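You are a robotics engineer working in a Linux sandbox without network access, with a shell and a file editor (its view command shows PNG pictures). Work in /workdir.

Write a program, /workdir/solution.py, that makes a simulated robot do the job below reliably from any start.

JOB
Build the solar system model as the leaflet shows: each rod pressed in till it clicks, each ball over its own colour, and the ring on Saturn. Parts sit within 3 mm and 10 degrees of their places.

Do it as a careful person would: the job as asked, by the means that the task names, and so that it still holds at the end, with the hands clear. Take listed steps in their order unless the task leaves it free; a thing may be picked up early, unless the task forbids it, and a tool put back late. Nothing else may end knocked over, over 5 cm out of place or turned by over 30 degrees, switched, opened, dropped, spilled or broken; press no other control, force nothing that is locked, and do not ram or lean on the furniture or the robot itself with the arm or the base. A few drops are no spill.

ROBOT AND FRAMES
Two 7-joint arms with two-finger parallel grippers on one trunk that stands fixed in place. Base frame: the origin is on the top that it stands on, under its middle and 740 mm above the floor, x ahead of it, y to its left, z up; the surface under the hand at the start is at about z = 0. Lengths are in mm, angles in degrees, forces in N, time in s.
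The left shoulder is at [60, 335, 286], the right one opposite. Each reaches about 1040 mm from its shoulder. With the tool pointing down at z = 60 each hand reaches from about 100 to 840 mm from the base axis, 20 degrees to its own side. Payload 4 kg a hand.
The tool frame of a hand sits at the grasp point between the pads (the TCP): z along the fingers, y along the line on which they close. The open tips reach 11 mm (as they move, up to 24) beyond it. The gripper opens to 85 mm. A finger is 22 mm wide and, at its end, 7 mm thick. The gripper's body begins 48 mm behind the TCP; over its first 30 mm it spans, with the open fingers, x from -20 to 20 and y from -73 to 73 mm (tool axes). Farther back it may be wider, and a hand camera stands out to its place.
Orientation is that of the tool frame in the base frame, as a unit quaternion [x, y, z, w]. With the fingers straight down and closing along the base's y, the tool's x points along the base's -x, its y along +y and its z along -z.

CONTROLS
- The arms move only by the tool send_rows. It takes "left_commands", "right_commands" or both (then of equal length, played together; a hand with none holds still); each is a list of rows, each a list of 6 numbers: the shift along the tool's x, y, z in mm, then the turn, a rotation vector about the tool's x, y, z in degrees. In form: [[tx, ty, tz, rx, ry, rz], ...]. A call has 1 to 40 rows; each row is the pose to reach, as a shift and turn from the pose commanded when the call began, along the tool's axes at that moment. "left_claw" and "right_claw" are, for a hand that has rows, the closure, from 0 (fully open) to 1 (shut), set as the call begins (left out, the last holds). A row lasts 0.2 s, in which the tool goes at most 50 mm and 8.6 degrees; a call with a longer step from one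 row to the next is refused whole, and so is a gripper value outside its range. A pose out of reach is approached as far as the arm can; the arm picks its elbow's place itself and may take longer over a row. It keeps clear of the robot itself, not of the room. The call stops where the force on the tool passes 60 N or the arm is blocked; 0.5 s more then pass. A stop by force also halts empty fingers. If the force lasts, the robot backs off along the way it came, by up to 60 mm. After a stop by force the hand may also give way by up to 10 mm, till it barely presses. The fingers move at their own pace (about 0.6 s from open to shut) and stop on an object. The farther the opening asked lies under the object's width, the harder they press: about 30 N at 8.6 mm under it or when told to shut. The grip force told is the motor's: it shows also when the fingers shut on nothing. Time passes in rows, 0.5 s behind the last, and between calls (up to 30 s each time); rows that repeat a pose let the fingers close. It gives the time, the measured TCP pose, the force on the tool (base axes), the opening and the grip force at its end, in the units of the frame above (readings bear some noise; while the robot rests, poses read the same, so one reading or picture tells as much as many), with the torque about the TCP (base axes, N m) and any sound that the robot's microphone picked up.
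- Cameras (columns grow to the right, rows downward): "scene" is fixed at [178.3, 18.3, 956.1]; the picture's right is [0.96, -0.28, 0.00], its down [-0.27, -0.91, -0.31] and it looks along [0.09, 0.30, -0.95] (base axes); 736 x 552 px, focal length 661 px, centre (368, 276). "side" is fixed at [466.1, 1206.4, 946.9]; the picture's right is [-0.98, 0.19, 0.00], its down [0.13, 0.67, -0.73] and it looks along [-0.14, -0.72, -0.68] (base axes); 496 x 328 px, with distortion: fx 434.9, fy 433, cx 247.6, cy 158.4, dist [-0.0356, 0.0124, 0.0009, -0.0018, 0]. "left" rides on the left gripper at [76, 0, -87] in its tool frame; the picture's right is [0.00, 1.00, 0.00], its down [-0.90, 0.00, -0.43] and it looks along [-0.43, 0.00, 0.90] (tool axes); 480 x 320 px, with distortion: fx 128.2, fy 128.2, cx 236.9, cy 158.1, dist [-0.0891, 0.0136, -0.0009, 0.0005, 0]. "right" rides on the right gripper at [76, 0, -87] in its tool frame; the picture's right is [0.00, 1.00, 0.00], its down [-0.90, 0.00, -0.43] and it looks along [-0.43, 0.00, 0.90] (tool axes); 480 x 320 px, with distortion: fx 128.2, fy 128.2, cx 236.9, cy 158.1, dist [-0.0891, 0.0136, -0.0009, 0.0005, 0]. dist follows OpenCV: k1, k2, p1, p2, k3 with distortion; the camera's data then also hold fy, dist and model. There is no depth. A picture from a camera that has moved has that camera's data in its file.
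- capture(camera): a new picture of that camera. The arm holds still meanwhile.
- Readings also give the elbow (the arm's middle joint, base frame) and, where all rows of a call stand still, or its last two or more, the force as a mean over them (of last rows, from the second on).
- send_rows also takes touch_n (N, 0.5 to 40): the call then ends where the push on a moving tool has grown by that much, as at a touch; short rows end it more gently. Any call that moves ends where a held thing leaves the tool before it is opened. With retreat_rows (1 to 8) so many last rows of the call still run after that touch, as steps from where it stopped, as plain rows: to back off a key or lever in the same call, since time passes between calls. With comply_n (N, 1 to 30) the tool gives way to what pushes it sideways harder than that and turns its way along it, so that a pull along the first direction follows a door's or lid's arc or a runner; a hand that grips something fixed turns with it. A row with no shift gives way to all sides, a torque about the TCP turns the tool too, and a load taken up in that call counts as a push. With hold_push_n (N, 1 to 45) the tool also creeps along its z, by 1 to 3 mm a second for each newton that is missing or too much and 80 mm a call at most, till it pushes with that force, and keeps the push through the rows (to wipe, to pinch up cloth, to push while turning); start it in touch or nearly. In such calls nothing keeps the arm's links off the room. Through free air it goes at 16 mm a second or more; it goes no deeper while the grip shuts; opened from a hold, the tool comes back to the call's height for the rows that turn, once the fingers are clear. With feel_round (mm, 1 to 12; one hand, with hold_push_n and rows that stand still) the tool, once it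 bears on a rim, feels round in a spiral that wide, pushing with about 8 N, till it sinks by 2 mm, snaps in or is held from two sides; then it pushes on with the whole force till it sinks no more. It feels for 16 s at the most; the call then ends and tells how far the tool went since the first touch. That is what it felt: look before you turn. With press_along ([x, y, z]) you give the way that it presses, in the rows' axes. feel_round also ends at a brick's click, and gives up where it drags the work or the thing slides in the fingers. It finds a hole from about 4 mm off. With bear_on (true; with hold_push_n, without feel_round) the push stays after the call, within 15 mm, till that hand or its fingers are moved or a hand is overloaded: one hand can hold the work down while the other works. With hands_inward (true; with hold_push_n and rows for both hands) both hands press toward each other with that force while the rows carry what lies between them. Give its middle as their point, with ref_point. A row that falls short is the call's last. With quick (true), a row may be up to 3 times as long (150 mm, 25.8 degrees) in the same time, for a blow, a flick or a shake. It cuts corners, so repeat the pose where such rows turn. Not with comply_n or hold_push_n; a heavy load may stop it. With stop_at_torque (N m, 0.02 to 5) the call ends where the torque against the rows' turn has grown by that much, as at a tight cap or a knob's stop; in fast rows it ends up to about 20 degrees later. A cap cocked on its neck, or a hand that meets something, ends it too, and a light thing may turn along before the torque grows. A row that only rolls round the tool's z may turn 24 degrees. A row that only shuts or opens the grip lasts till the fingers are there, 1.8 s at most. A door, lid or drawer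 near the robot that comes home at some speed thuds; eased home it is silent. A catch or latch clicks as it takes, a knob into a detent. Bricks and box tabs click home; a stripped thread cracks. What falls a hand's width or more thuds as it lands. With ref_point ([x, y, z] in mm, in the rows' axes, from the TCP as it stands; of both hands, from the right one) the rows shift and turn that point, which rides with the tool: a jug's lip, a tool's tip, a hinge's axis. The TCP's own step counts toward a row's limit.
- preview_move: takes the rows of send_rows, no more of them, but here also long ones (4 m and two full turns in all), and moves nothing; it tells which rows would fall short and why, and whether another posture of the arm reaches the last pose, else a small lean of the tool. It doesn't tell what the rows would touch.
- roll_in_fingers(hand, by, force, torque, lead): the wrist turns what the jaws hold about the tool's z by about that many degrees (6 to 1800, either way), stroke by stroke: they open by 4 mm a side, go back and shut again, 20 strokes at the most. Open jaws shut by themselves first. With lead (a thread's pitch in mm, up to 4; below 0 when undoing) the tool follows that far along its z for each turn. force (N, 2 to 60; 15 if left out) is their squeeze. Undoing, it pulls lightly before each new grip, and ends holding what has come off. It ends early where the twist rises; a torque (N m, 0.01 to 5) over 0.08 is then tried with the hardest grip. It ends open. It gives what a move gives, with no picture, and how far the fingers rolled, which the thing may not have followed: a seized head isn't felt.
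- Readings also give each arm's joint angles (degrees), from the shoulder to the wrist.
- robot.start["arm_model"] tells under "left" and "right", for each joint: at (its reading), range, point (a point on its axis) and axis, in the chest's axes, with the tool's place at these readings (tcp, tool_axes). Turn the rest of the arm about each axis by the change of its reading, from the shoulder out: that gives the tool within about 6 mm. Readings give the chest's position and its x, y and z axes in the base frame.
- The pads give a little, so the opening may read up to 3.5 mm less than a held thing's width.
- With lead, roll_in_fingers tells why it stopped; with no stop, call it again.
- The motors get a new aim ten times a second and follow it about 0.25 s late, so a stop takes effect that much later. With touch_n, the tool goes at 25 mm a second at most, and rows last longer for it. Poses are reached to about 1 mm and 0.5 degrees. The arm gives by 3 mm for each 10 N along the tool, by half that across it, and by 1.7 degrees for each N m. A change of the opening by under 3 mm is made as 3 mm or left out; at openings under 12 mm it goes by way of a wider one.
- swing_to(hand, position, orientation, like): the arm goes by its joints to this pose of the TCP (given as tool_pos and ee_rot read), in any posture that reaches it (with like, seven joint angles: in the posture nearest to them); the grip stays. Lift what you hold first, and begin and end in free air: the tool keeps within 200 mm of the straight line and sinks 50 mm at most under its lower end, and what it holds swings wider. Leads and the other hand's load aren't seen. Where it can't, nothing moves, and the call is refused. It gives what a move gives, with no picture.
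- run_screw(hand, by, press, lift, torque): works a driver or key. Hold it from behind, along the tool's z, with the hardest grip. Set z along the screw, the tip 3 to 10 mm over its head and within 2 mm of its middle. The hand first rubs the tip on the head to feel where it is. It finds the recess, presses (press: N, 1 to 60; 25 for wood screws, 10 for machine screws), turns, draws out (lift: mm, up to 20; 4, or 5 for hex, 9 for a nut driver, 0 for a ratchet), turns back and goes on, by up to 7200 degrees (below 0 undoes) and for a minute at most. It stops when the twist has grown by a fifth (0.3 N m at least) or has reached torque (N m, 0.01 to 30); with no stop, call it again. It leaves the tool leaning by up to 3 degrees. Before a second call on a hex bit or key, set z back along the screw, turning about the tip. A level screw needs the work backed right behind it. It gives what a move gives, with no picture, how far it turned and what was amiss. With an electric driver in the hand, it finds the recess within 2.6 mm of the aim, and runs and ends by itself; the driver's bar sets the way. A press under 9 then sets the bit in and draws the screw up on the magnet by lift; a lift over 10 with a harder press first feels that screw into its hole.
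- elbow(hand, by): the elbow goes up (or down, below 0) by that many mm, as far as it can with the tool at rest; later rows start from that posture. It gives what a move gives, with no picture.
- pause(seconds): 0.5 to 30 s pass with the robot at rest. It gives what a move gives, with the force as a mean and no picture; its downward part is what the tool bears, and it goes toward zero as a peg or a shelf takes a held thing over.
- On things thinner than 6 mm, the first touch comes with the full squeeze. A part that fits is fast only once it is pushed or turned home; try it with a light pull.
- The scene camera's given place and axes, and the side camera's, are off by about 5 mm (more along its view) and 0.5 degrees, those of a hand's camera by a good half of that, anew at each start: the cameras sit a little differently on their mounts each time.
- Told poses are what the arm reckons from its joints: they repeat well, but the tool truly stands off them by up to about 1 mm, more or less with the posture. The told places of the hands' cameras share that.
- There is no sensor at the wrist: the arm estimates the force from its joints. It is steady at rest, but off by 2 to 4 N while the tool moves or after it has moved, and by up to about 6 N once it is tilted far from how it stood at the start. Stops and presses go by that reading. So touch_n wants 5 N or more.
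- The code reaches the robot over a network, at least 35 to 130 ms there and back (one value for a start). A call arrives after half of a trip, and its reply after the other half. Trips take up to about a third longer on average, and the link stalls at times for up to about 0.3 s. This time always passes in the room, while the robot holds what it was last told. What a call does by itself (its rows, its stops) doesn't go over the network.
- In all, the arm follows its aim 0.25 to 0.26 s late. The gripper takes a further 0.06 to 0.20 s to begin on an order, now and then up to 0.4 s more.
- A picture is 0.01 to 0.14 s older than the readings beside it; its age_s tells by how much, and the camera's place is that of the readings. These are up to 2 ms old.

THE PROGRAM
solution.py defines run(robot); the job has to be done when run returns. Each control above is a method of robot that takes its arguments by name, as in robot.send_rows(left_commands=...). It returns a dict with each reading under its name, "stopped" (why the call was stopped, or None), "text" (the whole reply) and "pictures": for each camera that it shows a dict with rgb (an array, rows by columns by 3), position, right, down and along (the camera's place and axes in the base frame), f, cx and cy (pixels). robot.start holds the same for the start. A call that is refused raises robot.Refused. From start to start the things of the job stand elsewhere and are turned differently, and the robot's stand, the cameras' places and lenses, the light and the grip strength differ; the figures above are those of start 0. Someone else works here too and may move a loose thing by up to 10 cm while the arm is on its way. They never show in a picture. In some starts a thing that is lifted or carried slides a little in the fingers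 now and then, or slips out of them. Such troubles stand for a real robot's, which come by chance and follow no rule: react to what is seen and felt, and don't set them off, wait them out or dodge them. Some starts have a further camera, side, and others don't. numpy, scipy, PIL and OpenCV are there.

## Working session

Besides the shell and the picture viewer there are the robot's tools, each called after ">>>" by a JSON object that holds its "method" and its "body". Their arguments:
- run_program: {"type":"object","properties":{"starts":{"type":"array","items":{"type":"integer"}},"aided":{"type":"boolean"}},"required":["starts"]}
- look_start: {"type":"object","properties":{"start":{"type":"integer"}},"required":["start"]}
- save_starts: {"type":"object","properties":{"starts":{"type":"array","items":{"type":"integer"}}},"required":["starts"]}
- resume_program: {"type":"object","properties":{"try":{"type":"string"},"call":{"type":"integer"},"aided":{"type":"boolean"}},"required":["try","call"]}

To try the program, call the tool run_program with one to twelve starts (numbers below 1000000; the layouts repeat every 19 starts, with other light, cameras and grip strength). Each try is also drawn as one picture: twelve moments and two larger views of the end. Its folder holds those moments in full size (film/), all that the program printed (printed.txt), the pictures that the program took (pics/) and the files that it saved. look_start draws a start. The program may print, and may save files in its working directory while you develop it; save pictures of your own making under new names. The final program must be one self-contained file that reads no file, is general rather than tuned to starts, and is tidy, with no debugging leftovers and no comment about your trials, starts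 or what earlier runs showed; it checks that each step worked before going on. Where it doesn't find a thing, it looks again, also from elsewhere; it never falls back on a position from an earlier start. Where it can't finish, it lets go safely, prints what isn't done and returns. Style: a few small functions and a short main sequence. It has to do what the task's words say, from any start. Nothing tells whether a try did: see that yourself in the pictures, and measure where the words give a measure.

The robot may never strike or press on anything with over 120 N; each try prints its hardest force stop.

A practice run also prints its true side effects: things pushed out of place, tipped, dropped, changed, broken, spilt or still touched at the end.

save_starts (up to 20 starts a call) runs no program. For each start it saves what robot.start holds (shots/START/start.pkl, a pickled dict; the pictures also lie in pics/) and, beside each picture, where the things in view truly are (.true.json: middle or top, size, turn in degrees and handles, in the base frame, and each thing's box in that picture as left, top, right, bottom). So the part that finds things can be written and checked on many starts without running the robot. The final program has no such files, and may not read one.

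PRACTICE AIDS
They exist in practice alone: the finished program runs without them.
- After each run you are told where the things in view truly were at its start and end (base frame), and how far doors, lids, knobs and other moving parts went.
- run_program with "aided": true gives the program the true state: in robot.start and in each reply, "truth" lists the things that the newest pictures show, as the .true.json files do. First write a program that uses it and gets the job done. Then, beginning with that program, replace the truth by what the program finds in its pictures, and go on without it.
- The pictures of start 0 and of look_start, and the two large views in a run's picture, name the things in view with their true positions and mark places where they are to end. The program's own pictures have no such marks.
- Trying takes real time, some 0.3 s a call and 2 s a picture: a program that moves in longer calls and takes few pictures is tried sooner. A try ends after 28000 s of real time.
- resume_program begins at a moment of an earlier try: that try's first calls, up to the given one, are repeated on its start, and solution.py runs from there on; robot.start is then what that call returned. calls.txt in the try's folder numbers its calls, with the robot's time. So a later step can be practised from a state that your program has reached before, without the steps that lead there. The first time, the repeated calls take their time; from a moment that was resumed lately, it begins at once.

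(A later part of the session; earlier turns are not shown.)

```bash
cd /workdir; cat dev/p2_see.py
```

```text
# ---------------------------------------------------------------- seeing

WORK_AREA = np.array([[-150.0, -150.0], [750.0, 750.0]])
OPPONENT = np.array([[0.33, 0.34, 0.33], [1.0, -1.0, 0.0], [0.6, 0.6, -1.2]])


class View:
    """A picture with its camera. blind holds boxes (eight corners each) that hide what lies behind them."""
    def __init__(self, picture, mount=np.zeros(6), blind=()):
        self.eye = np.array(picture["position"], float)
        self.axes = np.array([picture[k] for k in ("right", "down", "along")], float)
        self.focal = np.array([picture["f"], picture.get("fy", picture["f"])])
        self.centre = np.array([picture["cx"], picture["cy"]])
        self.lens = np.array(picture.get("dist", np.zeros(5)), float)
        moved = self.remounted(mount)
        self.eye, self.axes = moved.eye, moved.axes
        rgb = np.asarray(picture["rgb"], np.float32)[..., :3]
        self.bright = np.percentile(rgb.mean(-1), 85)
        self.image = cv2.resize(rgb, None, fx=2, fy=2, interpolation=cv2.INTER_CUBIC).clip(0, 255)
        for corners in blind:
            cv2.fillConvexPoly(self.image, cv2.convexHull(np.int32(2 * self.project(corners) + 1)), [np.nan] * 3)

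    def hide(self, spheres):
        """Blanks out what these spheres (x, y, z, radius) cover."""
        for *centre, radius in spheres:
            u, v, w = np.int32(2 * self.project(centre + radius * np.r_[[0 * UP], self.axes[:2]]) + 1)
            cv2.circle(self.image, u.tolist(), int(min(np.linalg.norm([v - u, w - u], axis=1))), [np.nan] * 3, -1)

    def remounted(self, mount):
        """The same picture from a camera that is shifted and turned by mount, in its own axes."""
        view = copy.copy(self)
        view.eye = self.eye + mount[:3] @ self.axes
        view.axes = Rotation.from_rotvec(mount[3:], degrees=True).as_matrix() @ self.axes
        return view

    def project(self, points):
        seen = (points - self.eye) @ self.axes.T
        depth = np.maximum(seen[..., 2], 0.3 * np.linalg.norm(seen, axis=-1))
        x, y = seen[..., 0] / depth, seen[..., 1] / depth
        k1, k2, p1, p2, k3 = self.lens
        r2 = x * x + y * y
        gain = 1 + r2 * (k1 + r2 * (k2 + r2 * k3)) + 2 * (p1 * y + p2 * x)
        return np.stack([x * gain + p2 * r2, y * gain + p1 * r2], -1) * self.focal + self.centre

    def colours(self, pixels):
        """Colours at these pixels; NaN where hidden or outside the picture."""
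        count = pixels.size // 2
        where = np.resize(np.float32(2 * pixels + 0.5), (count // 1024 + 1, 1024, 2))
        seen = cv2.remap(self.image, where, None, cv2.INTER_LINEAR, borderValue=[np.nan] * 3)
        return seen.reshape(-1, 3)[:count].reshape(*pixels.shape[:-1], 3)

    def traced(self, points, normals):
        pixels = self.project(points)
        return pixels, unit(self.project(points + 0.1 * normals) - pixels)

    def contrast(self, a, b):
        """How much two colours differ, relative to their brightness."""
        return np.linalg.norm((a - b) @ OPPONENT.T, axis=-1) / (0.5 * (a + b).mean(-1) + 0.3 * self.bright)

    def edges(self, points, normals, reach):
        """The strongest edge within reach pixels across each outline point: pixel, direction and weight."""
        pixels, across = self.traced(points, normals)
        steps = np.arange(-reach - 0.75, reach + 0.76, 0.25)
        profile = self.colours(pixels[:, None] + steps[:, None] * across[:, None])
        slope = np.linalg.norm((profile[:, 4:] - profile[:, :-4]) @ OPPONENT.T, axis=-1)
        visible = np.isfinite(slope).all(1)
        slope, steps, row = np.nan_to_num(slope), steps[2:-2], np.arange(len(pixels))
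        peaks = (slope[:, 1:-1] >= slope[:, 2:]) & (slope[:, 1:-1] >= slope[:, :-2])
        best = 1 + (peaks * slope[:, 1:-1] / (1 + (steps[1:-1] / reach) ** 2)).argmax(1)
        before, peak, after = (slope[row, best + k] for k in (-1, 0, 1))
        shift = steps[best] + 0.125 * np.clip((after - before) / (2 * peak - before - after + 1e-6), -1, 1)
        weight = np.clip((peak / self.bright - 0.01) / 0.04, 0, 1) * peaks.any(1)
        return pixels + shift[:, None] * across, across, np.where(visible, weight, np.nan)


def fit(model, start, spread, reaches=(3, 2, 1.5)):
    """Fits model(values) -> [(view, points, normals)] to the edges in the views.

    Gives the values and, for each outline point, how well an edge supports it (NaN where hidden)."""
    start, spread = np.array(start, float), np.r_[spread, 0.3]
    values = np.r_[start, 0]
    for reach in reaches:
        found = [view.edges(points, normals, reach) for view, points, normals in model(values[:-1])]
        pixels, across, weight = (np.concatenate(each) for each in zip(*found))

        def gaps(v):
            traced = np.concatenate([view.project(points) for view, points, _ in model(v[:-1])])
            return ((traced - pixels) * across).sum(1) + v[-1]

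        def misfit(v):
            g = gaps(v)
            soft = np.sign(g) * np.sqrt(np.log1p((g / 0.4) ** 2))
            return np.r_[soft * np.nan_to_num(weight), (v - np.r_[start, 0]) / spread]

        values = least_squares(misfit, values, x_scale=spread, xtol=1e-4).x
    return values[:-1], weight * (np.abs(gaps(values)) < 0.7)


def share(values):
    """The mean along the last axis, in which hidden samples count only where they are most."""
    return np.nansum(values, -1) / np.maximum(np.isfinite(values).sum(-1), 0.5 * values.shape[-1])


def likeness(view, part, centres):
    """For each centre, from 0 to 1, how much the view looks as if the part were there."""
    if centres.size > 15000:  # in halves, to spare memory
        return np.concatenate([likeness(view, part, half) for half in np.array_split(centres, 2)])
    logs = np.log(view.colours(view.project(part.body(centres, view.eye))) + 15)
    tone = np.stack([logs[..., 0] - logs[..., 1], logs[..., 1] - logs[..., 2],
                     logs.mean(-1) - np.log(view.bright + 15)], -1)
    slack = np.r_[0.1 + 0.25 * np.abs(part.tone[:2]), 0.45]
    score = share(np.exp(-0.5 * (((tone - part.tone) / slack) ** 2).sum(-1)))
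    if part.lying:  # a rod is even along its length, which lettering is not
        score *= np.exp(-share(np.abs(np.diff(tone[..., 2])) ** 2) / 0.2 ** 2)
    worth = score > 0.15
    pixels, across = view.traced(*part.outline(centres[worth], view.eye))
    step = view.contrast(view.colours(pixels - 1.3 * across), view.colours(pixels + 1.3 * across))
    score[~worth] = 0
    score[worth] = np.sqrt(score[worth]) * share(np.tanh(step / 0.14) ** 2)
    return score


def grid(area, z, step):
    x, y = np.meshgrid(*(np.arange(low, high + step / 2, step) for low, high in np.transpose(area)))
    return np.stack([x, y, np.full_like(x, z)], -1)


def around(point, reach):
    return np.array([point[:2] - reach, point[:2] + reach])


def best_pattern(maps, offsets, cells, yaws):
    """The pose (x, y, z, yaw) at which score maps over the grid cells, each read at its offset, add up most."""
    step, best = cells[0, 1, 0] - cells[0, 0, 0], (-np.inf, None)
    maps = [maximum_filter(m, 2).astype(np.float32) for m in maps]
    for yaw in yaws:
        shifts = placed(offsets, [0, 0, 0, yaw])[:, :2] / step
        total = sum(cv2.warpAffine(m, np.c_[np.eye(2), -0.5 - s], m.shape[::-1]) for m, s in zip(maps, shifts))
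        if total.max() > best[0]:
            best = total.max(), np.r_[cells.reshape(-1, 3)[total.argmax()], yaw]
    return best[1], best[0] / len(maps)


def spot_disc(view, area=WORK_AREA, yaws=np.arange(0, 360, 2)):
    """Rough pose of the disc, from its pattern of bright rings on a dark ground."""
    cells = grid(area, DISC_TOP, 2)
    level = np.nan_to_num(np.log(view.colours(view.project(cells)).max(-1) + 15), nan=4.0).astype(np.float32)
    radius = 2 * np.hypot(*np.mgrid[-9:10, -9:10])
    hole, ring, ground = (cv2.filter2D(level, -1, np.float32(band / band.sum())) for band in
                          (radius < 3, (radius > 6.5) & (radius < 11), (radius > 13.5) & (radius < 18)))
    ringness = np.clip(np.minimum(ring - hole, ring - ground), 0, 0.4)
    return best_pattern([ringness] * len(SOCKETS), list(SOCKETS.values()), cells, yaws)[0]


def fit_disc(view, rough, trusted=False):
    """The disc's exact pose as this view sees it, or None if its sockets and its rim are not there."""
    start, out = np.r_[rough[:2], DISC_TOP, rough[3], 0, 0], heading(np.arange(0, 360, 3))
    skyline = out[((placed(DISC_RADIUS * out, start) - view.eye) * placed(out, [0, 0, 0, start[3]])).sum(1) > 10]

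    def model(pose):
        rim = placed(DISC_RADIUS * skyline, pose)
        sockets = joined(zip(*circle(placed(list(SOCKETS.values()), pose), SOCKET_RADIUS, view.eye, 32)))
        return [(view, *sockets), (view, rim, unit(np.cross(rim - view.eye, np.cross(UP, rim - pose[:3]))))]

    spread = [3, 3, 0.5, 1, 0.1, 0.1] if trusted else [10, 10, 10, 3, 0.6, 0.6]
    pose, support = fit(model, start, spread, (3, 2, 2, 1.5))
    sockets, rim = np.split(support, [32 * len(SOCKETS)])
    found, rimmed = (share(sockets.reshape(-1, 32)) > 0.55).sum(), np.nansum(rim) / max(np.isfinite(rim).sum(), 20)
    return pose if (found >= 4 and rimmed > 0.6) or (trusted and found and rimmed > 0.72) else None


def calibrate(views, discs):
    """The camera's mount and the disc's pose on which several views agree; and how far one still disagrees."""
    sockets = list(SOCKETS.values())
    seen = [view.project(placed(sockets, disc)) for view, disc in zip(views, discs)]

    def misfit(v):
        true, play = placed(sockets, [v[6], v[7], DISC_TOP, v[8]]), v[9:].reshape(-1, 3)
        gaps = [view.remounted(v[:6]).project(true + p) - pixels for view, pixels, p in zip(views, seen, play)]
        return np.r_[np.ravel(gaps) / 0.1, v[:3] / 3, v[3:6] / 0.2, v[9:] / 0.5]

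    best = least_squares(misfit, np.r_[np.zeros(6), discs[-1][[0, 1, 3]], np.zeros(3 * len(views))]).x
    return best[:6], np.insert(best[6:9], 2, DISC_TOP), np.abs(best[9:]).max()


def outside(cells, taken):
    """Which cells lie outside all the circles (x, y, radius) that are taken."""
    taken = np.reshape(taken, (-1, 3))
    return (np.linalg.norm(cells[..., None, :2] - taken[:, :2], axis=-1) > taken[:, 2]).all(-1)


def spot_holder(view, parts, places, floor, taken):
    """The pose of the rack or the tray, from most of its parts standing at their places; None if none shows."""
    cells = grid(WORK_AREA, floor, 2.5)
    free = outside(cells, taken)
    maps = [likeness(view, part, cells + part.foot * UP) * free for part in parts]
    pose, score = best_pattern(maps, places, cells, np.arange(0, 360, 1.5))
    return pose if score > 0.33 else None


def spot_leaflet(view):
    """The middle of the leaflet's foot, x along it: the line beyond which the beige table turns into white paper."""
    def best(poses, reach):
        foot = poses[:, None, :3] + np.linspace(-reach, reach, 43)[:, None] * heading(poses[:, 3:])
        behind = heading(poses[:, 3:] - 90)
        logs = np.log([view.colours(view.project(foot + step * behind)) + 15 for step in (-9, -3, 3, 7)])
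        blue = logs[..., 2] - logs[..., 0]
        return poses[np.nansum(np.tanh((blue[2:].min(0) - blue[:2].max(0)) / 0.08) - 0.3, 1).argmax()]

    lines = itertools.product(range(110, 260, 2), range(28, 63))
    line = best(np.array([(*490 * heading(45) + away * heading(-45), yaw) for away, yaw in lines]), 150)
    return best(line + np.outer(np.arange(-120, 121, 4), np.r_[heading(line[3]), 0]), LEAFLET_REACH)


def novelty(view, earlier, points):
    """For each point, from 0 to 1, how much it has changed since the earlier picture of the same camera."""
    now, then = (each.colours(view.project(points)) for each in (view, earlier))
    return np.where(np.isnan(now[..., 0]), 0.5, np.nan_to_num(np.tanh(view.contrast(now, then) / 0.08) ** 2, nan=1))


def fit_part(views, part, spread):
    """Moves the part's place, and a lying rod's axis, onto the edges; gives the share of its outline they support."""
    axis, sway = part.axis, 0.1 if part.lying else 1e-4

    def model(v):
        part.pos, part.axis = v[:3], unit(axis + v[3] * np.cross(UP, axis) + v[4] * UP)
        return [(view, *part.outline(part.pos, view.eye, 64)) for view in views]

    values, support = fit(model, np.r_[part.pos, 0, 0], np.r_[spread, sway, sway])
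    model(values)
    return share(support)


def spot_hole(views, ball):
    """The direction from the ball's middle in which its hole shows as a dark spot, and how dark that is."""
    height = np.linspace(-0.85, 0.999, 2500)[:, None]
    ways = np.sqrt(1 - height ** 2) * heading(137.508 * np.arange(len(height))) + height * UP
    across, turn = unit(np.cross(ways, UP))[:, None], heading(np.arange(0, 360, 45))
    out = turn[:, :1] * across + turn[:, 1:2] * np.cross(ways[:, None], across)
    mouth, lip = (ball.pos + ball.foot * ways[:, None] + radius * out for radius in (2.3, BALL_FLAT + 1))
    total, weights = 0, 0.15
    for view in views:
        inner, outer = (np.log(view.colours(view.project(points)).max(-1) + 10) for points in (mouth, lip))
        dark = np.sort(outer, 1)[:, 1:4].mean(1) - inner.mean(1)
        weight = np.clip(ways @ unit(view.eye - ball.pos) - 0.3, 0, 1) * np.isfinite(dark)
        total, weights = total + weight * np.nan_to_num(dark), weights + weight
    return ways[(total / weights).argmax()], (total / weights).max()
```

```bash
cd /workdir; cat dev/p3_move.py
```

```text
# ---------------------------------------------------------------- moving
# A pose is the TCP's x, y and z, the yaw of the hand's camera side, and the fingers' tilt toward that side.

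SHOULDERS = {"left": np.array([60.0, 335.0, 286.0]), "right": np.array([60.0, -335.0, 286.0])}
JOINT_SIGNS = {"left": np.array([-1, 1, 1, 1, 1, 1, 1]), "right": np.array([1, 1, -1, 1, -1, 1, -1])}
PARKING = {"left": (300, 660, 330, 50, 0), "right": (220, -110, 330, 55, 0)}
UPPER_ARM, FOREARM, HAND_LENGTH, FULL_OPENING, CAMERA = 421.0, 314.0, 310.0, 85.0, np.array([76.0, 0.0, -87.0])
RISE, YAWS = np.array([0.0, 0.0, 1.0, 0.0, 0.0]), np.arange(0, 360, 7.5)

ROBOT_BODY = np.concatenate([  # the left arm's column and shoulder; the camera mast's foot, bracket and pole
    beads((60, 330, 0), (60, 330, 240), 52), beads((60, 335, 280), (60, 335, 290), 96),
    beads((0, 0, 0), (0, 0, 40), 54), beads((-100, 0, 92), (34, 0, 92), 38), beads((-20, 0, 115), (-130, 0, 700), 25)])
BOUNDS = np.array([(0, 0, -1, -TRAY_TOP), (0.707, -0.707, 0, 420)])  # the table and the wall as planes (normal, offset)


class Setback(Exception):
    """A step has not worked."""


def tool_axes(pose):
    """The tool's x, y and z as columns."""
    ahead, tilt = heading(pose[..., 3]), np.radians(pose[..., 4:5])
    x = np.cos(tilt) * ahead + np.sin(tilt) * UP
    z = np.sin(tilt) * ahead - np.cos(tilt) * UP
    return np.stack([x, np.cross(z, x), z], -1)


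def poses_at(point, hold, tilts, yaws=YAWS):
    """Poses of these tilts and yaws in which hold, a point in the tool's axes, lies on point."""
    poses = np.array([(0, 0, 0, yaw, tilt) for tilt in tilts for yaw in yaws], float)
    poses[:, :3] = point - tool_axes(poses) @ hold
    return poses


def righting_tilt(axis):
    """The tilt at which a direction in the tool's axes points as far up as it can."""
    return np.degrees(np.arctan2(axis[..., 0], -axis[..., 2]))


def tip(opening):
    """How far the fingers reach beyond the TCP."""
    return 11 + 57 * (np.sqrt(1 - (opening / 114 - 0.105) ** 2) - 0.767)


def hand_boxes(opening):
    """Boxes (x, y and z ranges in the tool's axes) round one half of the hand, the finger's three first."""
    t, h = tip(opening), opening / 2
    return np.reshape([
        (-11, 11, h, h + 7.5, t - 38, t), (-11, 11, h, h + 12, t - 42, t - 14),
        (-18, 18, h + 2, h + 30, t - 56, t - 38), (-20, 20, 8, 0.4 * h + 56, -80, t - 52), (-20, 20, 0, 30, -80, -48),
        (-42, 42, 0, 60, -110, -72), (-46, 46, 0, 46, -340, -110),
        (58, 98, 0, 18, -118, -74), (30, 78, 0, 46, -180, -135), (-66, -30, 0, 28, -150, -95)], (-1, 3, 2))


def corners(boxes):
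    """The corners of the boxes and of their mirror images in the other half of the hand."""
    half = np.array([list(itertools.product(*box)) for box in boxes])
    return np.concatenate([half, half * [1, -1, 1]])


def clearance(positions, axes, opening, spheres, load=None):
    """For each place of the tool, the least gap between the hand, with its load, and the obstacles."""
    boxes = hand_boxes(opening)
    local = (spheres[:, :3] - positions[:, None]) @ axes
    local[..., 1] = np.abs(local[..., 1])
    gaps = [(np.linalg.norm(local - local.clip(*box.T), axis=-1) - spheres[:, 3]).min(1)
            for box in (*boxes, *([load.box] if load else []))]
    body = positions[:, None] + corners(boxes[2:]).reshape(-1, 3) @ axes.transpose(0, 2, 1)
    return np.minimum(np.min(gaps, 0), (BOUNDS[:, 3] - body @ BOUNDS[:, :3].T).min((1, 2)))


def crowding(gap, wanted):
    """The cost of a gap: none from the wanted one on, 1 at half of it, and prohibitive at a touch."""
    return (2 * np.maximum(1 - gap / wanted, 0)) ** 2 + 5 * np.maximum(1.5 - gap, 0)


def cheapest(options):
    """Of pairs (cost, choice), the one that costs least."""
    return min(options, key=lambda option: option[0])


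def detours(start, goal):
    """Poses beside and above the straight line between two poses, turned like the one or the other."""
    way = goal[:3] - start[:3]
    aside = unit(np.cross(UP, way))
    for along, side, height, ends in itertools.product((0.3, 0.7), (-90, 0, 90), (130, 190, 250), (start, goal)):
        yield np.r_[(start[:3] + along * way + side * aside)[:2], height, ends[3:]]


def roads(start, goal):
    """Level lines of poses between two: straight or bowed, turning early or late and either way, leaning or not."""
    progress, change = np.linspace(0, 1, 25)[:, None], goal - start
    arch, aside = np.sin(np.pi * progress), heading(bearing(change) + 90)[:2]
    turnings = [np.interp(progress, span, (0, 1)) for span in ((0, 1), (0, 0.6), (0.4, 1))]
    yaws = change[3] % 360, change[3] % -360
    for bow, turning, yaw, lean in itertools.product((0, -40, 40, -90, 90), turnings, yaws, (0, -28)):
        shift = np.c_[progress * change[:2] + bow * arch * aside, np.full(len(arch), min(change[2], 0))]
        yield start + np.c_[shift, turning * yaw, turning * change[4] + lean * arch]


def paced(poses):
    """Poses along the same line, one for each row of a calm move."""
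    effort = np.r_[0, np.linalg.norm(np.diff(poses, axis=0) / [14, 14, 14, 6, 6], axis=1).cumsum()]
    marks = np.linspace(0, effort[-1], 2 + int(effort[-1]))[1:]
    return np.transpose([np.interp(marks, effort, column) for column in poses.T])


def turned(order, *angles):
    return Rotation.from_euler(order, np.stack(angles, -1), degrees=True)


class Load:
    """How a part sits in a hand: its middle, its axis and a box round it, in the tool's axes.

    At tilt the part is upright; at resting_tilt it is to be set down. taken_at is the pose in which it was gripped."""
    def __init__(self, part, hand, resting_tilt):
        self.part, self.middle, self.axis = part, (part.pos - hand.pos) @ hand.axes * [1, 0, 1], part.axis @ hand.axes
        self.tilt, self.resting_tilt, self.taken_at = righting_tilt(self.axis), resting_tilt, hand.pose
        reach = np.maximum(np.abs(part.foot * self.axis), part.width / 2)
        self.box = np.c_[self.middle - reach, self.middle + reach]


class Hand:
    """One arm. pose and frame are the pose and the axes last commanded; barred lists poses it has failed to reach."""
    def __init__(self, robot, side):
        self.robot, self.side, self.shoulder, self.mount = robot, side, SHOULDERS[side], np.zeros(6)
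        self.load, self.barred, self.clicked = None, [], False
        parked = np.array(PARKING["left" if side == "right" else "right"][:3])
        self.other_hand = beads(parked + 50 * UP, parked + HAND_LENGTH * UP, 80)
        self.read(robot.start)
        self.take_stock()

    def read(self, reply):
        self.pos = np.array(reply[f"{self.side}_tool_pos"], float)
        self.axes = Rotation.from_quat(reply[f"{self.side}_ee_rot"]).as_matrix()
        self.force = np.array(reply[f"{self.side}_ft_force"], float)
        self.opening, self.elbow_height = reply[f"{self.side}_opening"], reply[f"{self.side}_elbow"][2]
        self.stopped = reply["stopped"]
        self.clicked |= bool(re.search("heard.*(snap|click)", reply["text"]))
        if self.load and (self.opening < self.load.part.width / 2 or "left the tool" in (self.stopped or "")):
            self.load = None
            self.take_stock()
            raise Setback("it slipped out of the fingers")

    def take_stock(self):
        self.pose = np.r_[self.pos, bearing(np.cross(UP, self.axes[:, 1])), righting_tilt(UP @ self.axes)]
        self.frame = self.axes

    def joints(self, poses):
        """The joint angles that reach the poses with the elbow straight up."""
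        axes = tool_axes(poses)
        x, y, z = (poses[:, :3] - HAND_LENGTH * axes[..., 2] - self.shoulder).T
        span = np.sqrt(x * x + y * y + z * z).clip(150, UPPER_ARM + FOREARM - 1)
        lift = np.arccos((span ** 2 + UPPER_ARM ** 2 - FOREARM ** 2) / (2 * span * UPPER_ARM))
        bend = np.arccos((span ** 2 - UPPER_ARM ** 2 - FOREARM ** 2) / (2 * UPPER_ARM * FOREARM))
        swing, pitch, bend = np.degrees([np.arctan2(y, x), np.arctan2(np.hypot(x, y), z) - lift, bend])
        wrist = turned("ZY", swing, pitch + bend).inv() * Rotation.from_matrix(axes * [-1, -1, 1])
        return np.c_[swing, pitch, 0 * swing, bend, wrist.as_euler("ZYZ", degrees=True)]

    def sweep(self, start, end, count=16):
        """The tool's positions and axes, and the joint angles, while these go evenly from one pose to the other."""
        q = np.linspace(*self.joints(np.array([start, end])), count).T
        upper, fore = turned("ZY", q[0], q[1]), turned("ZY", q[0], q[1] + q[3])
        tool = fore * turned("ZYZ", q[4], q[5], q[6] + 180)
        wrists = self.shoulder + upper.apply(UPPER_ARM * UP) + fore.apply(FOREARM * UP)
        return wrists + tool.apply(HAND_LENGTH * UP), tool.as_matrix(), q.T

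    def strain(self, poses):
        """The cost of poses for the joints: large near their limits, near a straight wrist, and behind the mast."""
        swing, _, _, bend, twist, flex, roll = self.joints(poses).T
        excess = [abs(swing) - 90, 4 * (bend - 141), 35 - bend, 2 * (22 - flex), flex - 105,
                  abs(twist) - 135, abs(roll) - 150]
        cost = (roll / 250) ** 2 + (twist / 200) ** 2 + sum((np.maximum(e, 0) / 4) ** 2 for e in excess)
        for pose in self.barred:
            apart = np.linalg.norm(tool_axes(poses) - tool_axes(pose), axis=(1, 2)) / 0.6
            cost += 5 * np.exp(-apart ** 2 - (np.linalg.norm(poses[:, :3] - pose[:3], axis=1) / 80) ** 2)
        return cost

    def rate(self, poses, opening, spheres, margin=14, lifts=(0, 15, 30, 45)):
        """The cost of coming down to each of the poses, from the arm's joints and from what stands near."""
        cost = np.max([self.strain(poses + lift * RISE) for lift in lifts], 0)
        easy, spheres = poses[cost < 10], np.r_[spheres, self.other_hand]
        gaps = [clearance(easy[:, :3] + lift * UP, tool_axes(easy), opening, spheres) for lift in lifts]
        cost[cost < 10] += crowding(np.min(gaps, 0), margin)
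        return cost

    def send(self, rows, **options):
        self.read(self.robot.send_rows(**{f"{self.side}_commands": np.asarray(rows).tolist()}, **options))

    def push(self, shift, step=1.5, **options):
        """Goes straight on by shift, where the hand may meet something."""
        count, way = min(1 + int(np.linalg.norm(shift) / step), 40), unit(shift)
        self.send(np.linspace(0, np.r_[shift @ self.frame, 0, 0, 0], count + 1)[1:], **options)
        self.pose = self.pose + np.r_[way * ((self.pos - self.pose[:3]) @ way) if self.stopped else shift, 0, 0]

    def give_up(self, pose, why):
        self.barred.append(pose)
        self.take_stock()
        raise Setback(f"the {self.side} hand did not get there ({why})")

    def check_arrival(self):
        if self.stopped or np.linalg.norm(self.pos - self.pose[:3]) > 6:
            self.give_up(self.pose, self.stopped or "out of reach")

    def move(self, point, step=30.0):
        """Goes straight to a point through free air."""
        self.push(point[:3] - self.pose[:3], step)
        self.check_arrival()

    def rise(self, height, step=10.0):
        """Goes straight up; where the arm cannot, it draws back along its fingers instead."""
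        self.push(height * UP, step)
        if self.stopped or np.linalg.norm(self.pos - self.pose[:3]) > 6:
            self.take_stock()
            self.move(self.pos - height * self.axes[:, 2], step)

    def swing(self, goal):
        """Goes to a pose by the joints, elbow up; in stages where the way bows much."""
        positions, _, postures = self.sweep(self.pose, goal)
        sag = self.shoulder[2] + UPPER_ARM * np.cos(np.radians(postures[0, 1])) - self.elbow_height
        if sag > 25:
            self.read(self.robot.elbow(hand=self.side, by=float(sag)))
        bow = np.linalg.norm(positions - np.linspace(self.pose[:3], goal[:3], len(positions)), axis=1).max()
        for position, axes, posture in list(zip(*self.sweep(self.pose, goal, 2 + int(bow / 120))))[1:]:
            self.read(self.robot.swing_to(
                hand=self.side, position=position.tolist(), orientation=Rotation.from_matrix(axes).as_quat().tolist(),
                like=(posture * JOINT_SIGNS[self.side]).tolist()))
            if self.stopped:
                break
        self.pose, self.frame = goal, tool_axes(goal)
        self.check_arrival()

    def route(self, goal, spheres, roundabout):
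        """Poses to swing through, from above the hand to above goal, that keep the hand and its load clear."""
        def gaps(positions, axes, *_):
            return clearance(positions, axes, self.opening, np.r_[spheres, self.other_hand], self.load)

        def crossing(start, end):
            return 8 * crowding(gaps(*self.sweep(start, end)), 35).mean()

        def lifted(pose):
            poses = pose + np.outer((0, 30, 60, 100, 150), RISE)
            trouble = self.strain(poses) / 2 + 1.5 * crowding(gaps(poses[:, :3], tool_axes(poses)), 35)
            return list(zip(np.maximum.accumulate(trouble) + poses[:, 2] / 300, poses))

        starts, ends = lifted(self.pose), lifted(goal)
        cost, direct = cheapest((a + crossing(start, end) + b, [start, end]) for a, start in starts for b, end in ends)
        room, options = gaps(*self.sweep(*direct)), [(cost + 100 * roundabout, direct)]
        for via in detours(self.pose, goal) if roundabout or room.min() < min(20, room[0] - 3, room[-1] - 3) else []:
            effort = self.strain(via[None])[0] + via[2] / 300
            if effort < 3:
                a, start = cheapest((a + crossing(pose, via), pose) for a, pose in starts)
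                b, end = cheapest((b + crossing(pose, via), pose) for b, pose in ends)
                options.append((a + effort + b, [start, via, end]))
        return cheapest(options)[1]

    def travel(self, goal, spheres, roundabout=False):
        """Rises, crosses over, and comes down at goal; by a detour where the robot refuses the first way."""
        if np.abs(goal - self.pose).max() < 0.5:
            return
        start, *others = self.route(goal, spheres, roundabout)
        if start[2] > self.pose[2]:
            self.rise(start[2] - self.pose[2], 30)
        try:
            for pose in others:
                self.swing(pose)
        except self.robot.Refused as refusal:
            if roundabout:
                self.give_up(goal, refusal)
            self.take_stock()
            self.travel(goal, spheres, roundabout=True)
        if self.pose[2] > goal[2]:
            self.move(goal)

    def skim(self, road, goal, spheres):
        """The cost of a road to goal, and its poses, raised as little as keeps the hand and its load clear."""
        def trouble(poses):
            gaps = clearance(poses[:, :3], tool_axes(poses), self.opening, np.r_[spheres, self.other_hand], self.load)
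            return self.strain(poses) / 2 + crowding(gaps, 20)

        lifts = np.array([0, 12, 25, 40, 55, 70, 90, 120, 160])
        poses = (road + lifts[:, None, None] * RISE).reshape(-1, 5)
        if self.strain(poses).reshape(len(lifts), -1).min(0).max() > 10:
            return np.inf, road
        needed = lifts[(trouble(poses).reshape(len(lifts), -1) + lifts[:, None] / 100).argmin(0)]
        road = road + np.outer(maximum_filter(needed, 3), RISE)
        road = paced(np.array([self.pose, *road, np.r_[goal[:3], road[-1, 3:]]]))
        return trouble(road).max() + road[:, 2].mean() / 80 + len(road) / 40, road

    def convey(self, goal, spheres):
        """Carries the load to goal, low and calmly, so that it cannot fall far; by swings where no road allows that."""
        cost, road = cheapest(self.skim(road, goal, spheres) for road in roads(self.pose, goal))
        if cost > 10 or np.abs(self.frame - tool_axes(self.pose)).max() > 0.02:
            return self.travel(goal, spheres)
        for poses in np.array_split(road, 1 + len(road) // 28):
            turns = Rotation.from_matrix(self.frame.T @ tool_axes(poses)).as_rotvec(degrees=True)
            self.send(np.c_[(poses[:, :3] - self.pose[:3]) @ self.frame, turns])
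            self.pose, self.frame = poses[-1], tool_axes(poses[-1])
            self.check_arrival()
        self.swing(goal)

    def grip(self, opening):
        self.load = None
        self.send(np.zeros((4, 6)), **{f"{self.side}_claw": float(np.clip(1 - opening / FULL_OPENING, 0, 1))})

    def look(self):
        fingers = self.pos + corners(hand_boxes(self.opening)[:5]) @ self.axes.T
        return View(self.robot.capture(camera=self.side)["pictures"][self.side], self.mount, fingers)
```

```bash
cd /workdir; sed -n 1,380p dev/p4_job.py
```

```text
# ---------------------------------------------------------------- knowing where things are

LOOKOUTS = (("right", (140, 80, 260, 100, 10)), ("right", (290, 240, 280, 60, 15)),
            ("left", (420, 470, 280, 20, 0)), ("left", (330, 620, 280, 50, 0)))
TABLE_EDGES = np.array([(-0.707, 0.707, 260), (0.707, -0.707, 440), (0.707, 0.707, 900), (-0.707, -0.707, 150)])
CLEAREST_VIEWS = 4  # of more views than this, some may show the part hidden
WHOLE_TABLE = np.array([[-290.0, -420.0], [950.0, 820.0]])


def on_table(points, margin=0):
    return (points[:, :2] @ TABLE_EDGES[:, :2].T < TABLE_EDGES[:, 2] - margin).all(1)


class Bench:
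    """The hands, and what is known about the table. felt is what fingers have met."""
    def __init__(self, robot):
        self.robot, self.hands = robot, {side: Hand(robot, side) for side in SHOULDERS}
        self.rods, self.balls, self.ring = [Rod(p) for p in PLANETS], [Ball(p) for p in PLANETS], Ring()
        self.parts = [*self.rods, *self.balls, self.ring]
        self.disc, self.rack, self.tray, self.stand, self.leaflet = None, None, None, None, None
        self.scene_mount, self.first_view, self.felt = np.zeros(6), None, np.zeros((0, 4))

    def goal(self, part):
        return placed(SOCKETS[part.planet], self.disc) + part.seat * UP

    def in_place(self, part):
        return part.pos is not None and part.upright and np.linalg.norm(part.pos - self.goal(part)) < 3

    def set_disc(self, pose, doubt=0.0):
        """Notes the disc's pose, if it differs by more than doubt from the known one, and moves what is on it along."""
        pose, sockets = np.r_[pose[:2], DISC_TOP, pose[3]], list(SOCKETS.values())
        if self.disc is None or np.abs(placed(sockets, pose) - placed(sockets, self.disc)).max() > doubt:
            riding = [part for part in self.parts if self.disc is not None and self.in_place(part)]
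            self.disc = pose
            for part in riding:
                part.pos = self.goal(part)

    def boards(self):
        """The rack and the tray as far as they are known: pose, half sizes and top."""
        boards = (self.tray, TRAY_HALF, TRAY_TOP), (self.rack, RACK_HALF, RACK_TOP)
        return [board for board in boards if board[0] is not None]

    def nests(self):
        """The rack's holes that rods have been drawn from."""
        return np.reshape([rod.nest for rod in self.rods if rod.nest is not None], (-1, 3))

    def floor(self, points):
        """The height of what lies under the points."""
        height = np.where(outside(points, [(*self.disc[:2], DISC_RADIUS)]), 0.0, DISC_TOP)
        for pose, half, top in self.boards():
            height[(np.abs(relative(points, pose)[:, :2]) < half).all(1)] = top
        return height

    def known(self, *without):
        """The parts whose places are known, as spheres."""
        spheres = [part.spheres() for part in self.parts if part.pos is not None and part not in without]
        return np.concatenate([np.zeros((0, 4)), *spheres])

    def obstacles(self, *without):
        pegs = [] if self.tray is None else placed(PEGS, self.tray)
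        pegs = [beads(peg, peg + (PEG_HEIGHT - 3) * UP, 3) for peg in pegs]
        leaflet = [] if self.leaflet is None else [np.insert(placed(LEAFLET, self.leaflet), 3, 60, 1)]
        return np.concatenate([ROBOT_BODY, self.felt, self.known(*without), *pegs, *leaflet])

    def crowd(self, point, *without):
        """The obstacles, with those of the disc, the rack and the tray that are higher than the floor at the point."""
        rings = [radius * heading(np.arange(0, 360, 700 / radius)) for radius in np.arange(DISC_RADIUS - 8, 0, -20)]
        tops = [np.concatenate(rings) + self.disc[:3]]
        for pose, half, top in self.boards():
            x, y = np.meshgrid(*(np.linspace(8 - size, size - 8, 13) for size in half))
            tops.append(placed(np.c_[x.ravel(), y.ravel(), 0 * x.ravel()], pose) * [1, 1, 0] + top * UP)
        tops = np.concatenate(tops)
        raised = np.insert(tops[tops[:, 2] > self.floor(point[None]) + 3] - 8 * UP, 3, 8, 1)
        return np.r_[self.obstacles(*without), raised]

    def vacant(self, part, area, step):
        """Where in the area the part could be: on the table, and not where another thing is."""
        taken = [(*other.pos[:2], 0.4 * (other.width + part.width) + 8 * (other.done and other.width == part.width))
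                 for other in self.parts if other.pos is not None and other is not part and not other.lying]
        stand = [] if self.stand is None or part is self.ring else [(*self.stand[:2], RING_INNER)]
        cells = grid(area, 0, step).reshape(-1, 3)
        along, before, _ = relative(cells, self.leaflet).T
        cells = cells[on_table(cells, -5) & ((before > 2) | (abs(along) > LEAFLET_REACH - 10))]
        return cells[outside(cells, taken + part.ruled_out + stand)]

    def resting(self, part, cells):
        """Where the part's middle would be if it rested at each of the cells."""
        height = np.max([self.floor(cells + point) - point[2] for point in part.underside()], 0)
        if part is self.ring:
            on_stand = self.stand is None or ~outside(cells, [(*self.stand[:2], RING_INNER)])
            height[on_stand] = STAND_TOP + part.foot
        elif isinstance(part, Rod) and part.upright and self.rack is not None:
            holes, reach = (placed(RACK_HOLES, self.rack), 20) if part.nest is None else (self.nests(), 6)
            height[~outside(cells, np.insert(holes[:, :2], 2, reach, 1))] = RACK_FLOOR + part.foot
        return np.c_[cells[:, :2], height]

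    def park(self, *hands):
        for hand in hands:
            hand.travel(np.array(PARKING[hand.side], float), self.obstacles())

    def use(self, hand):
        """Takes the other hand out of this one's way."""
        self.park(*(other for other in self.hands.values() if other is not hand))
        return hand

    def overviews(self):
        """Views of the table: from the fixed camera, then from the hands at several places."""
        self.park(*self.hands.values())
        yield View(self.robot.capture(camera="scene")["pictures"]["scene"], self.scene_mount)
        for side, pose in LOOKOUTS:
            self.use(self.hands[side]).travel(np.array(pose, float), self.obstacles())
            yield self.hands[side].look()


def disc_in(view, guess=None):
    """The disc's pose in this view, near the guess or else anywhere; None if it does not show."""
    pose = None if guess is None else fit_disc(view, guess, trusted=True)
    return fit_disc(view, spot_disc(view)) if pose is None else pose


def find_disc(bench):
    """Notes where the disc is now."""
    for view in bench.overviews():
        pose = disc_in(view, bench.disc)
        if pose is not None:
            return bench.set_disc(pose, 2.5)
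    raise Setback("the disc is nowhere to be seen")


def odds(bench, part, cells, benefit):
    """How much the fixed camera's picture had changed at the cells when the part was searched for.

    Off the disc, where that camera does not see everything, it counts as no less than benefit."""
    if part.searched_in is None:
        return np.ones(len(cells))
    change = novelty(part.searched_in, bench.first_view, part.body(cells, part.searched_in.eye)).mean(1)
    return np.maximum(change, benefit * outside(cells, [(*bench.disc[:2], DISC_RADIUS)]))


def spot(bench, views, part, area, step, benefit=0.6):
    """Notes the likeliest place in the area, and the likeliest attitude, for the part; gives their score."""
    on_the_model = bench.goal(part) + np.arange(0, 1 if isinstance(part, Rod) else part.entry, 4)[:, None] * UP
    options, vacant = [(0.0, None, UP)], bench.vacant(part, area, step)
    for part.axis in part.attitudes(part.pos is not None):
        cells = bench.resting(part, vacant)
        if part.strayed and part.upright:
            cells = np.r_[cells, on_the_model]
        weight = odds(bench, part, cells, benefit)
        cells, weight = cells[weight > 0.3], weight[weight > 0.3]
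        if len(cells):
            score = weight * np.sort([likeness(view, part, cells) for view in views], 0)[-CLEAREST_VIEWS:].mean(0)
            options.append((score.max(), cells[score.argmax()], part.axis))
    score, part.pos, part.axis = max(options, key=lambda option: option[0])
    return score


def find_parts(bench, view):
    """Notes the rack, the tray and the parts that show in this view and have no known place yet."""
    busy = [(*bench.disc[:2], DISC_RADIUS)]
    if bench.rack is None:
        bench.rack = spot_holder(view, bench.rods, RACK_HOLES, RACK_FLOOR, busy)
        for rod, hole in zip(bench.rods, [] if bench.rack is None else placed(RACK_HOLES, bench.rack)):
            rod.pos = hole + rod.foot * UP
    if bench.tray is None:
        bench.tray = spot_holder(view, bench.balls, PEGS, TRAY_TOP, busy)
    for ball, peg in zip(bench.balls, [] if bench.tray is None else placed(PEGS, bench.tray)):
        if ball.pos is None and spot(bench, [view], ball, around(peg, 42), 1.5) < 0.33:
            ball.pos = None
    if bench.ring.pos is None:
        if spot(bench, [view], bench.ring, WORK_AREA, 2.5) < 0.5:
            bench.ring.pos = None
        bench.stand = bench.ring.pos


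def survey(bench):
    """Finds all things anew."""
    for count, view in enumerate(bench.overviews()):
        if count == 0:
            bench.first_view, bench.leaflet = view, spot_leaflet(view)
            bench.rack, bench.tray, bench.stand = None, None, None
            for part in bench.parts:
                part.pos = None
        find_parts(bench, view)
        if all(part.pos is not None for part in bench.parts):
            break
    bench.first_view.hide(bench.known())


def search(bench, part):
    """Looks for a part that is no longer where it was, above all where the fixed camera's picture has changed."""
    part.strayed, part.lost, part.axis = True, True, UP
    for count, view in enumerate(bench.overviews()):
        view.hide(np.r_[bench.known(part), ROBOT_BODY[ROBOT_BODY[:, 2] < 100]])
        part.searched_in = part.searched_in if count else view
        if spot(bench, [view], part, WHOLE_TABLE, 3, 0.6 if count else 0) > 0.33:
            return
        part.pos = None
    part.ruled_out = []
    raise Setback("it is nowhere to be seen")


def look_around(bench, hand, poses, spheres, traits, count):
    """Views from so many of the poses, chosen to differ as much as can be in their traits."""
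    chosen = [0]
    while len(chosen) < min(count, len(poses)):
        chosen.append(np.linalg.norm(traits[:, None] - traits[chosen], axis=2).min(1).argmax())
    for pose in sorted(poses[chosen], key=lambda p: hand.joints(p[None])[0, 6]) if len(poses) else []:
        try:
            bench.use(hand).travel(pose, spheres)
            yield hand.look()
        except Setback:
            if hand.stopped:
                raise


def calibrate_hand(bench, hand):
    """Looks at the disc from several sides to learn how the hand's camera truly sits."""
    hand.mount = np.zeros(6)
    poses, spheres = poses_at(bench.disc[:3], [5, 0, 135], range(-20, 41, 10)), bench.obstacles()
    poses = poses[hand.rate(poses, hand.opening, spheres, 45, [0]) < 0.8]
    views = list(look_around(bench, hand, poses, spheres, tool_axes(poses).reshape(-1, 9), 5))
    discs = [fit_disc(view, spot_disc(view, around(bench.disc, 130))) for view in views]
    seen = [(view, disc) for view, disc in zip(views, discs) if disc is not None]
    if len(seen) < 3:
        raise Setback(f"the {hand.side} camera does not see the disc")
    hand.mount, disc, disagreement = calibrate(*zip(*seen))
    if disagreement > 4:
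        raise Setback("the disc moved while it was measured")
    bench.set_disc(disc)


def align_overview(bench):
    """Corrects the fixed camera's place by the disc as the hands have measured it."""
    view = next(bench.overviews())
    seen = disc_in(view)
    if seen is not None:
        on_top = view.eye + (seen[:3] - view.eye) * (DISC_TOP - view.eye[2]) / (seen[2] - view.eye[2])
        if np.linalg.norm(bench.disc[:3] - on_top) < 25:
            bench.scene_mount[:3] += view.axes @ (bench.disc[:3] - on_top)


def get_ready(bench):
    """Finds the kit, brings the cameras into agreement, and finds it again with them."""
    find_disc(bench)
    survey(bench)
    for hand in bench.hands.values():
        calibrate_hand(bench, hand)
    align_overview(bench)
    survey(bench)


# ---------------------------------------------------------------- handling the parts

LOWEST_TILT, HIGHEST_TILT, SPARE_TILT = -38, 52, 5
ROD_GRIPS = (0, 0.25, 0.5, -0.35, -0.7, -1.1)  # from a lying rod's handle toward its nearer end, in half lengths


def open_for(part):
    return 17 if part.lying else min(max(part.width + 14, 28), FULL_OPENING)


def hold_for(part, room, *tilts):
    """Where the pads are to meet the part, whose middle is room above the floor: as deep as these tilts allow."""
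    sin, cos = np.sin(np.radians(tilts)), np.cos(np.radians(tilts))
    aside = -6 * sin.mean(0)
    depth = np.minimum(((room - 1.3 - 11 * abs(sin) - aside * sin) / cos).min(0), 14)
    return np.stack([aside, 0 * aside, tip(part.width) - depth], -1), depth


def best_pose(hand, poses, opening, spheres):
    cost = hand.rate(poses, opening, spheres)
    return poses[cost.argmin()], cost.min()


def plan_direct(bench, part, hands):
    """The hand, the pose and the tilt that suit both taking the upright part and setting it in its place, or None."""
    near, best = bench.crowd(part.pos, part), (8.0, None)
    far = bench.obstacles(*(other for other in bench.parts if other.planet == part.planet))
    for rank, tilt in enumerate(part.tilts if part.upright else ()):
        hold, depth = hold_for(part, part.pos[2] - bench.floor(part.pos[None])[0], tilt)
        above, cost = part.handle * UP, 0.15 * rank + max(1 - depth, 0)
        for hand in hands:
            if cost < best[0]:
                grasp, taking = best_pose(hand, poses_at(part.pos + above, hold, [tilt]), open_for(part), near)
                setting = best_pose(hand, poses_at(bench.goal(part) + above, hold, [tilt]), open_for(part), far)[1]
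                best = cheapest([best, (cost + taking + setting, (hand, grasp, tilt))])
    return best[1]


def plan_turn(bench, part, hands):
    """The hand, the pose, and the tilt for setting down, that bring a part as near to upright as can be; or None.

    A lying rod is either stood up in one go, or else carried to where that can be done."""
    rod, room = isinstance(part, Rod), part.pos[2] - bench.floor(part.pos[None])[0]
    yaws = bearing(part.axis) + np.array([0, 180]) if part.lying else YAWS
    poses = poses_at(part.pos, np.zeros(3), np.arange(LOWEST_TILT, HIGHEST_TILT + 1, 6), yaws)
    handles = part.handle + np.repeat(ROD_GRIPS if part.lying else 0, len(poses))[:, None] * part.foot
    poses = np.resize(poses, (len(handles), 5))
    axis, tilts = part.axis @ tool_axes(poses), poses[:, 4]
    nearer_end = -np.sign(axis[:, 2:])
    top = nearer_end * axis if rod and part.lost else axis
    final = righting_tilt(top).clip(LOWEST_TILT, HIGHEST_TILT)
    lean = np.degrees(np.arccos((top * heading(final - 90)[:, [0, 2, 1]]).sum(1).clip(-1, 1)))
    if part.lying:
        final, lean = np.where(lean < SPARE_TILT, righting_tilt(top), tilts), np.where(lean < SPARE_TILT, 0, 90)
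    low = [tilts] if part.lying else [final] if rod else [tilts, final]
    hold, depth = hold_for(part, min(room, part.width / 2), *low)
    poses[:, :3] += handles * nearer_end * part.axis - np.einsum("nij,nj->ni", tool_axes(poses), hold)
    cost = np.array([hand.rate(poses, open_for(part), bench.crowd(part.pos, part), 10) for hand in hands])
    cost[(cost > 8) | (handles.T < part.handle) & (np.abs(tilts - 7) > 35)] = np.inf
    cost += lean / 20 + (np.abs(tilts) + np.abs(final)) / 150 + (0 if rod else np.maximum(4.5 - depth, 0))
    cost += np.abs(handles.T - part.handle) / 40
    cost += [[hand.side == "right"] for hand in hands]  # only the left hand reaches the rack
    which, best = np.unravel_index(cost.argmin(), cost.shape)
    return (hands[which], poses[best], final[best]) if np.isfinite(cost.min()) else None


def plan_grasp(bench, part, hands):
    return plan_direct(bench, part, hands) or plan_turn(bench, part, hands)


def locate(bench, part, views, reach=0):
    """Notes the part's exact place from close views, in which it is first sought within reach."""
    expected, pointing, score = part.pos, part.axis, min(len(views), 1)
    if views and reach:
        part.pos = None
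        score = spot(bench, views, part, around(expected, reach), 2.5)
    part.searched_in = None
    if score > 0.25:
        views = sorted(views, key=lambda view: -likeness(view, part, part.pos[None])[0])[:CLEAREST_VIEWS]
        score = spot(bench, views, part, around(part.pos, 16), 1.5)
    needed = 0.33 if reach and isinstance(part, Rod) else 0.15
    if score <= 0.25 or score * fit_part(views, part, [3, 3, 1.5 if part.strayed else 0.3]) < needed:
        part.rule_out(expected)
        raise Setback("it is not where it was thought to be")
    if isinstance(part, Rod):
        part.lost |= abs(part.axis @ pointing) < 0.7
        part.axis = part.axis if part.lost or part.axis @ pointing > 0 else -part.axis
        level = bench.floor(part.pos + part.underside()).max() + ROD_RADIUS
        if abs(part.axis[2]) < 0.1 and abs(part.pos[2] - level) < 3:
            part.pos, part.axis = np.r_[part.pos[:2], level], heading(bearing(part.axis))


def measure(bench, hand, part, grasp):
    """Looks at the part from the left, from the right and from straight on."""
    views, spheres, axes = [], bench.crowd(part.pos), tool_axes(grasp)
    for side in (-1, 1, 0):
        sights = [(16 - 0.3 * back, side * aside, 70 + back) for back in (0, 25, 50, 80) for aside in (70, 45)]
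        poses = np.array([np.r_[part.pos - axes @ sight, grasp[3:]] for sight in sights])
        cost = hand.rate(poses, hand.opening, spheres, 25, [0]) + np.arange(len(poses)) * 0.05
        if cost.min() < 3 or not (side or views):
            hand.travel(poses[cost.argmin()], spheres)
            views.append(hand.look())
    locate(bench, part, views)


def in_sight(bench, part, eyes):
    """From which of the eyes the part shows past the obstacles, even if it lies low."""
    point, spheres = np.r_[part.pos[:2], bench.floor(part.pos[None]) + part.width / 2], bench.crowd(part.pos, part)
    lines, centres = eyes - point, spheres[:, :3] - point
    nearest = (lines @ centres.T / (lines ** 2).sum(1)[:, None]).clip(0, 1)[..., None] * lines[:, None]
    return (np.linalg.norm(nearest - centres, axis=-1) > spheres[:, 3] + part.width / 4).all(1)


def examine(bench, part):
    """Looks at a part that has strayed from all sides, to learn how it lies."""
    spheres, others = bench.crowd(part.pos), bench.known(part)
    poses = np.concatenate([poses_at(part.pos, [0, 0, back], (-36, -24, -10, 10, 30)) for back in (60, 90, 130)])
    hand, free = max(((hand, hand.rate(poses, hand.opening, spheres, 25, [0]) < 1.5) for hand in bench.hands.values()),
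                     key=lambda option: option[1].sum())
    eyes = poses[:, :3] + tool_axes(poses) @ CAMERA
    clear = free & in_sight(bench, part, eyes)
    good = clear if clear.sum() > 10 else free
    views = list(look_around(bench, hand, poses[good], spheres, unit(eyes[good] - part.pos), 6))
    for view in views:
        view.hide(others[np.linalg.norm(others[:, :3] - view.eye, axis=1) < np.linalg.norm(part.pos - view.eye)])
    left_at = part.pos
    locate(bench, part, views, 50)
    if isinstance(part, Ball):
```

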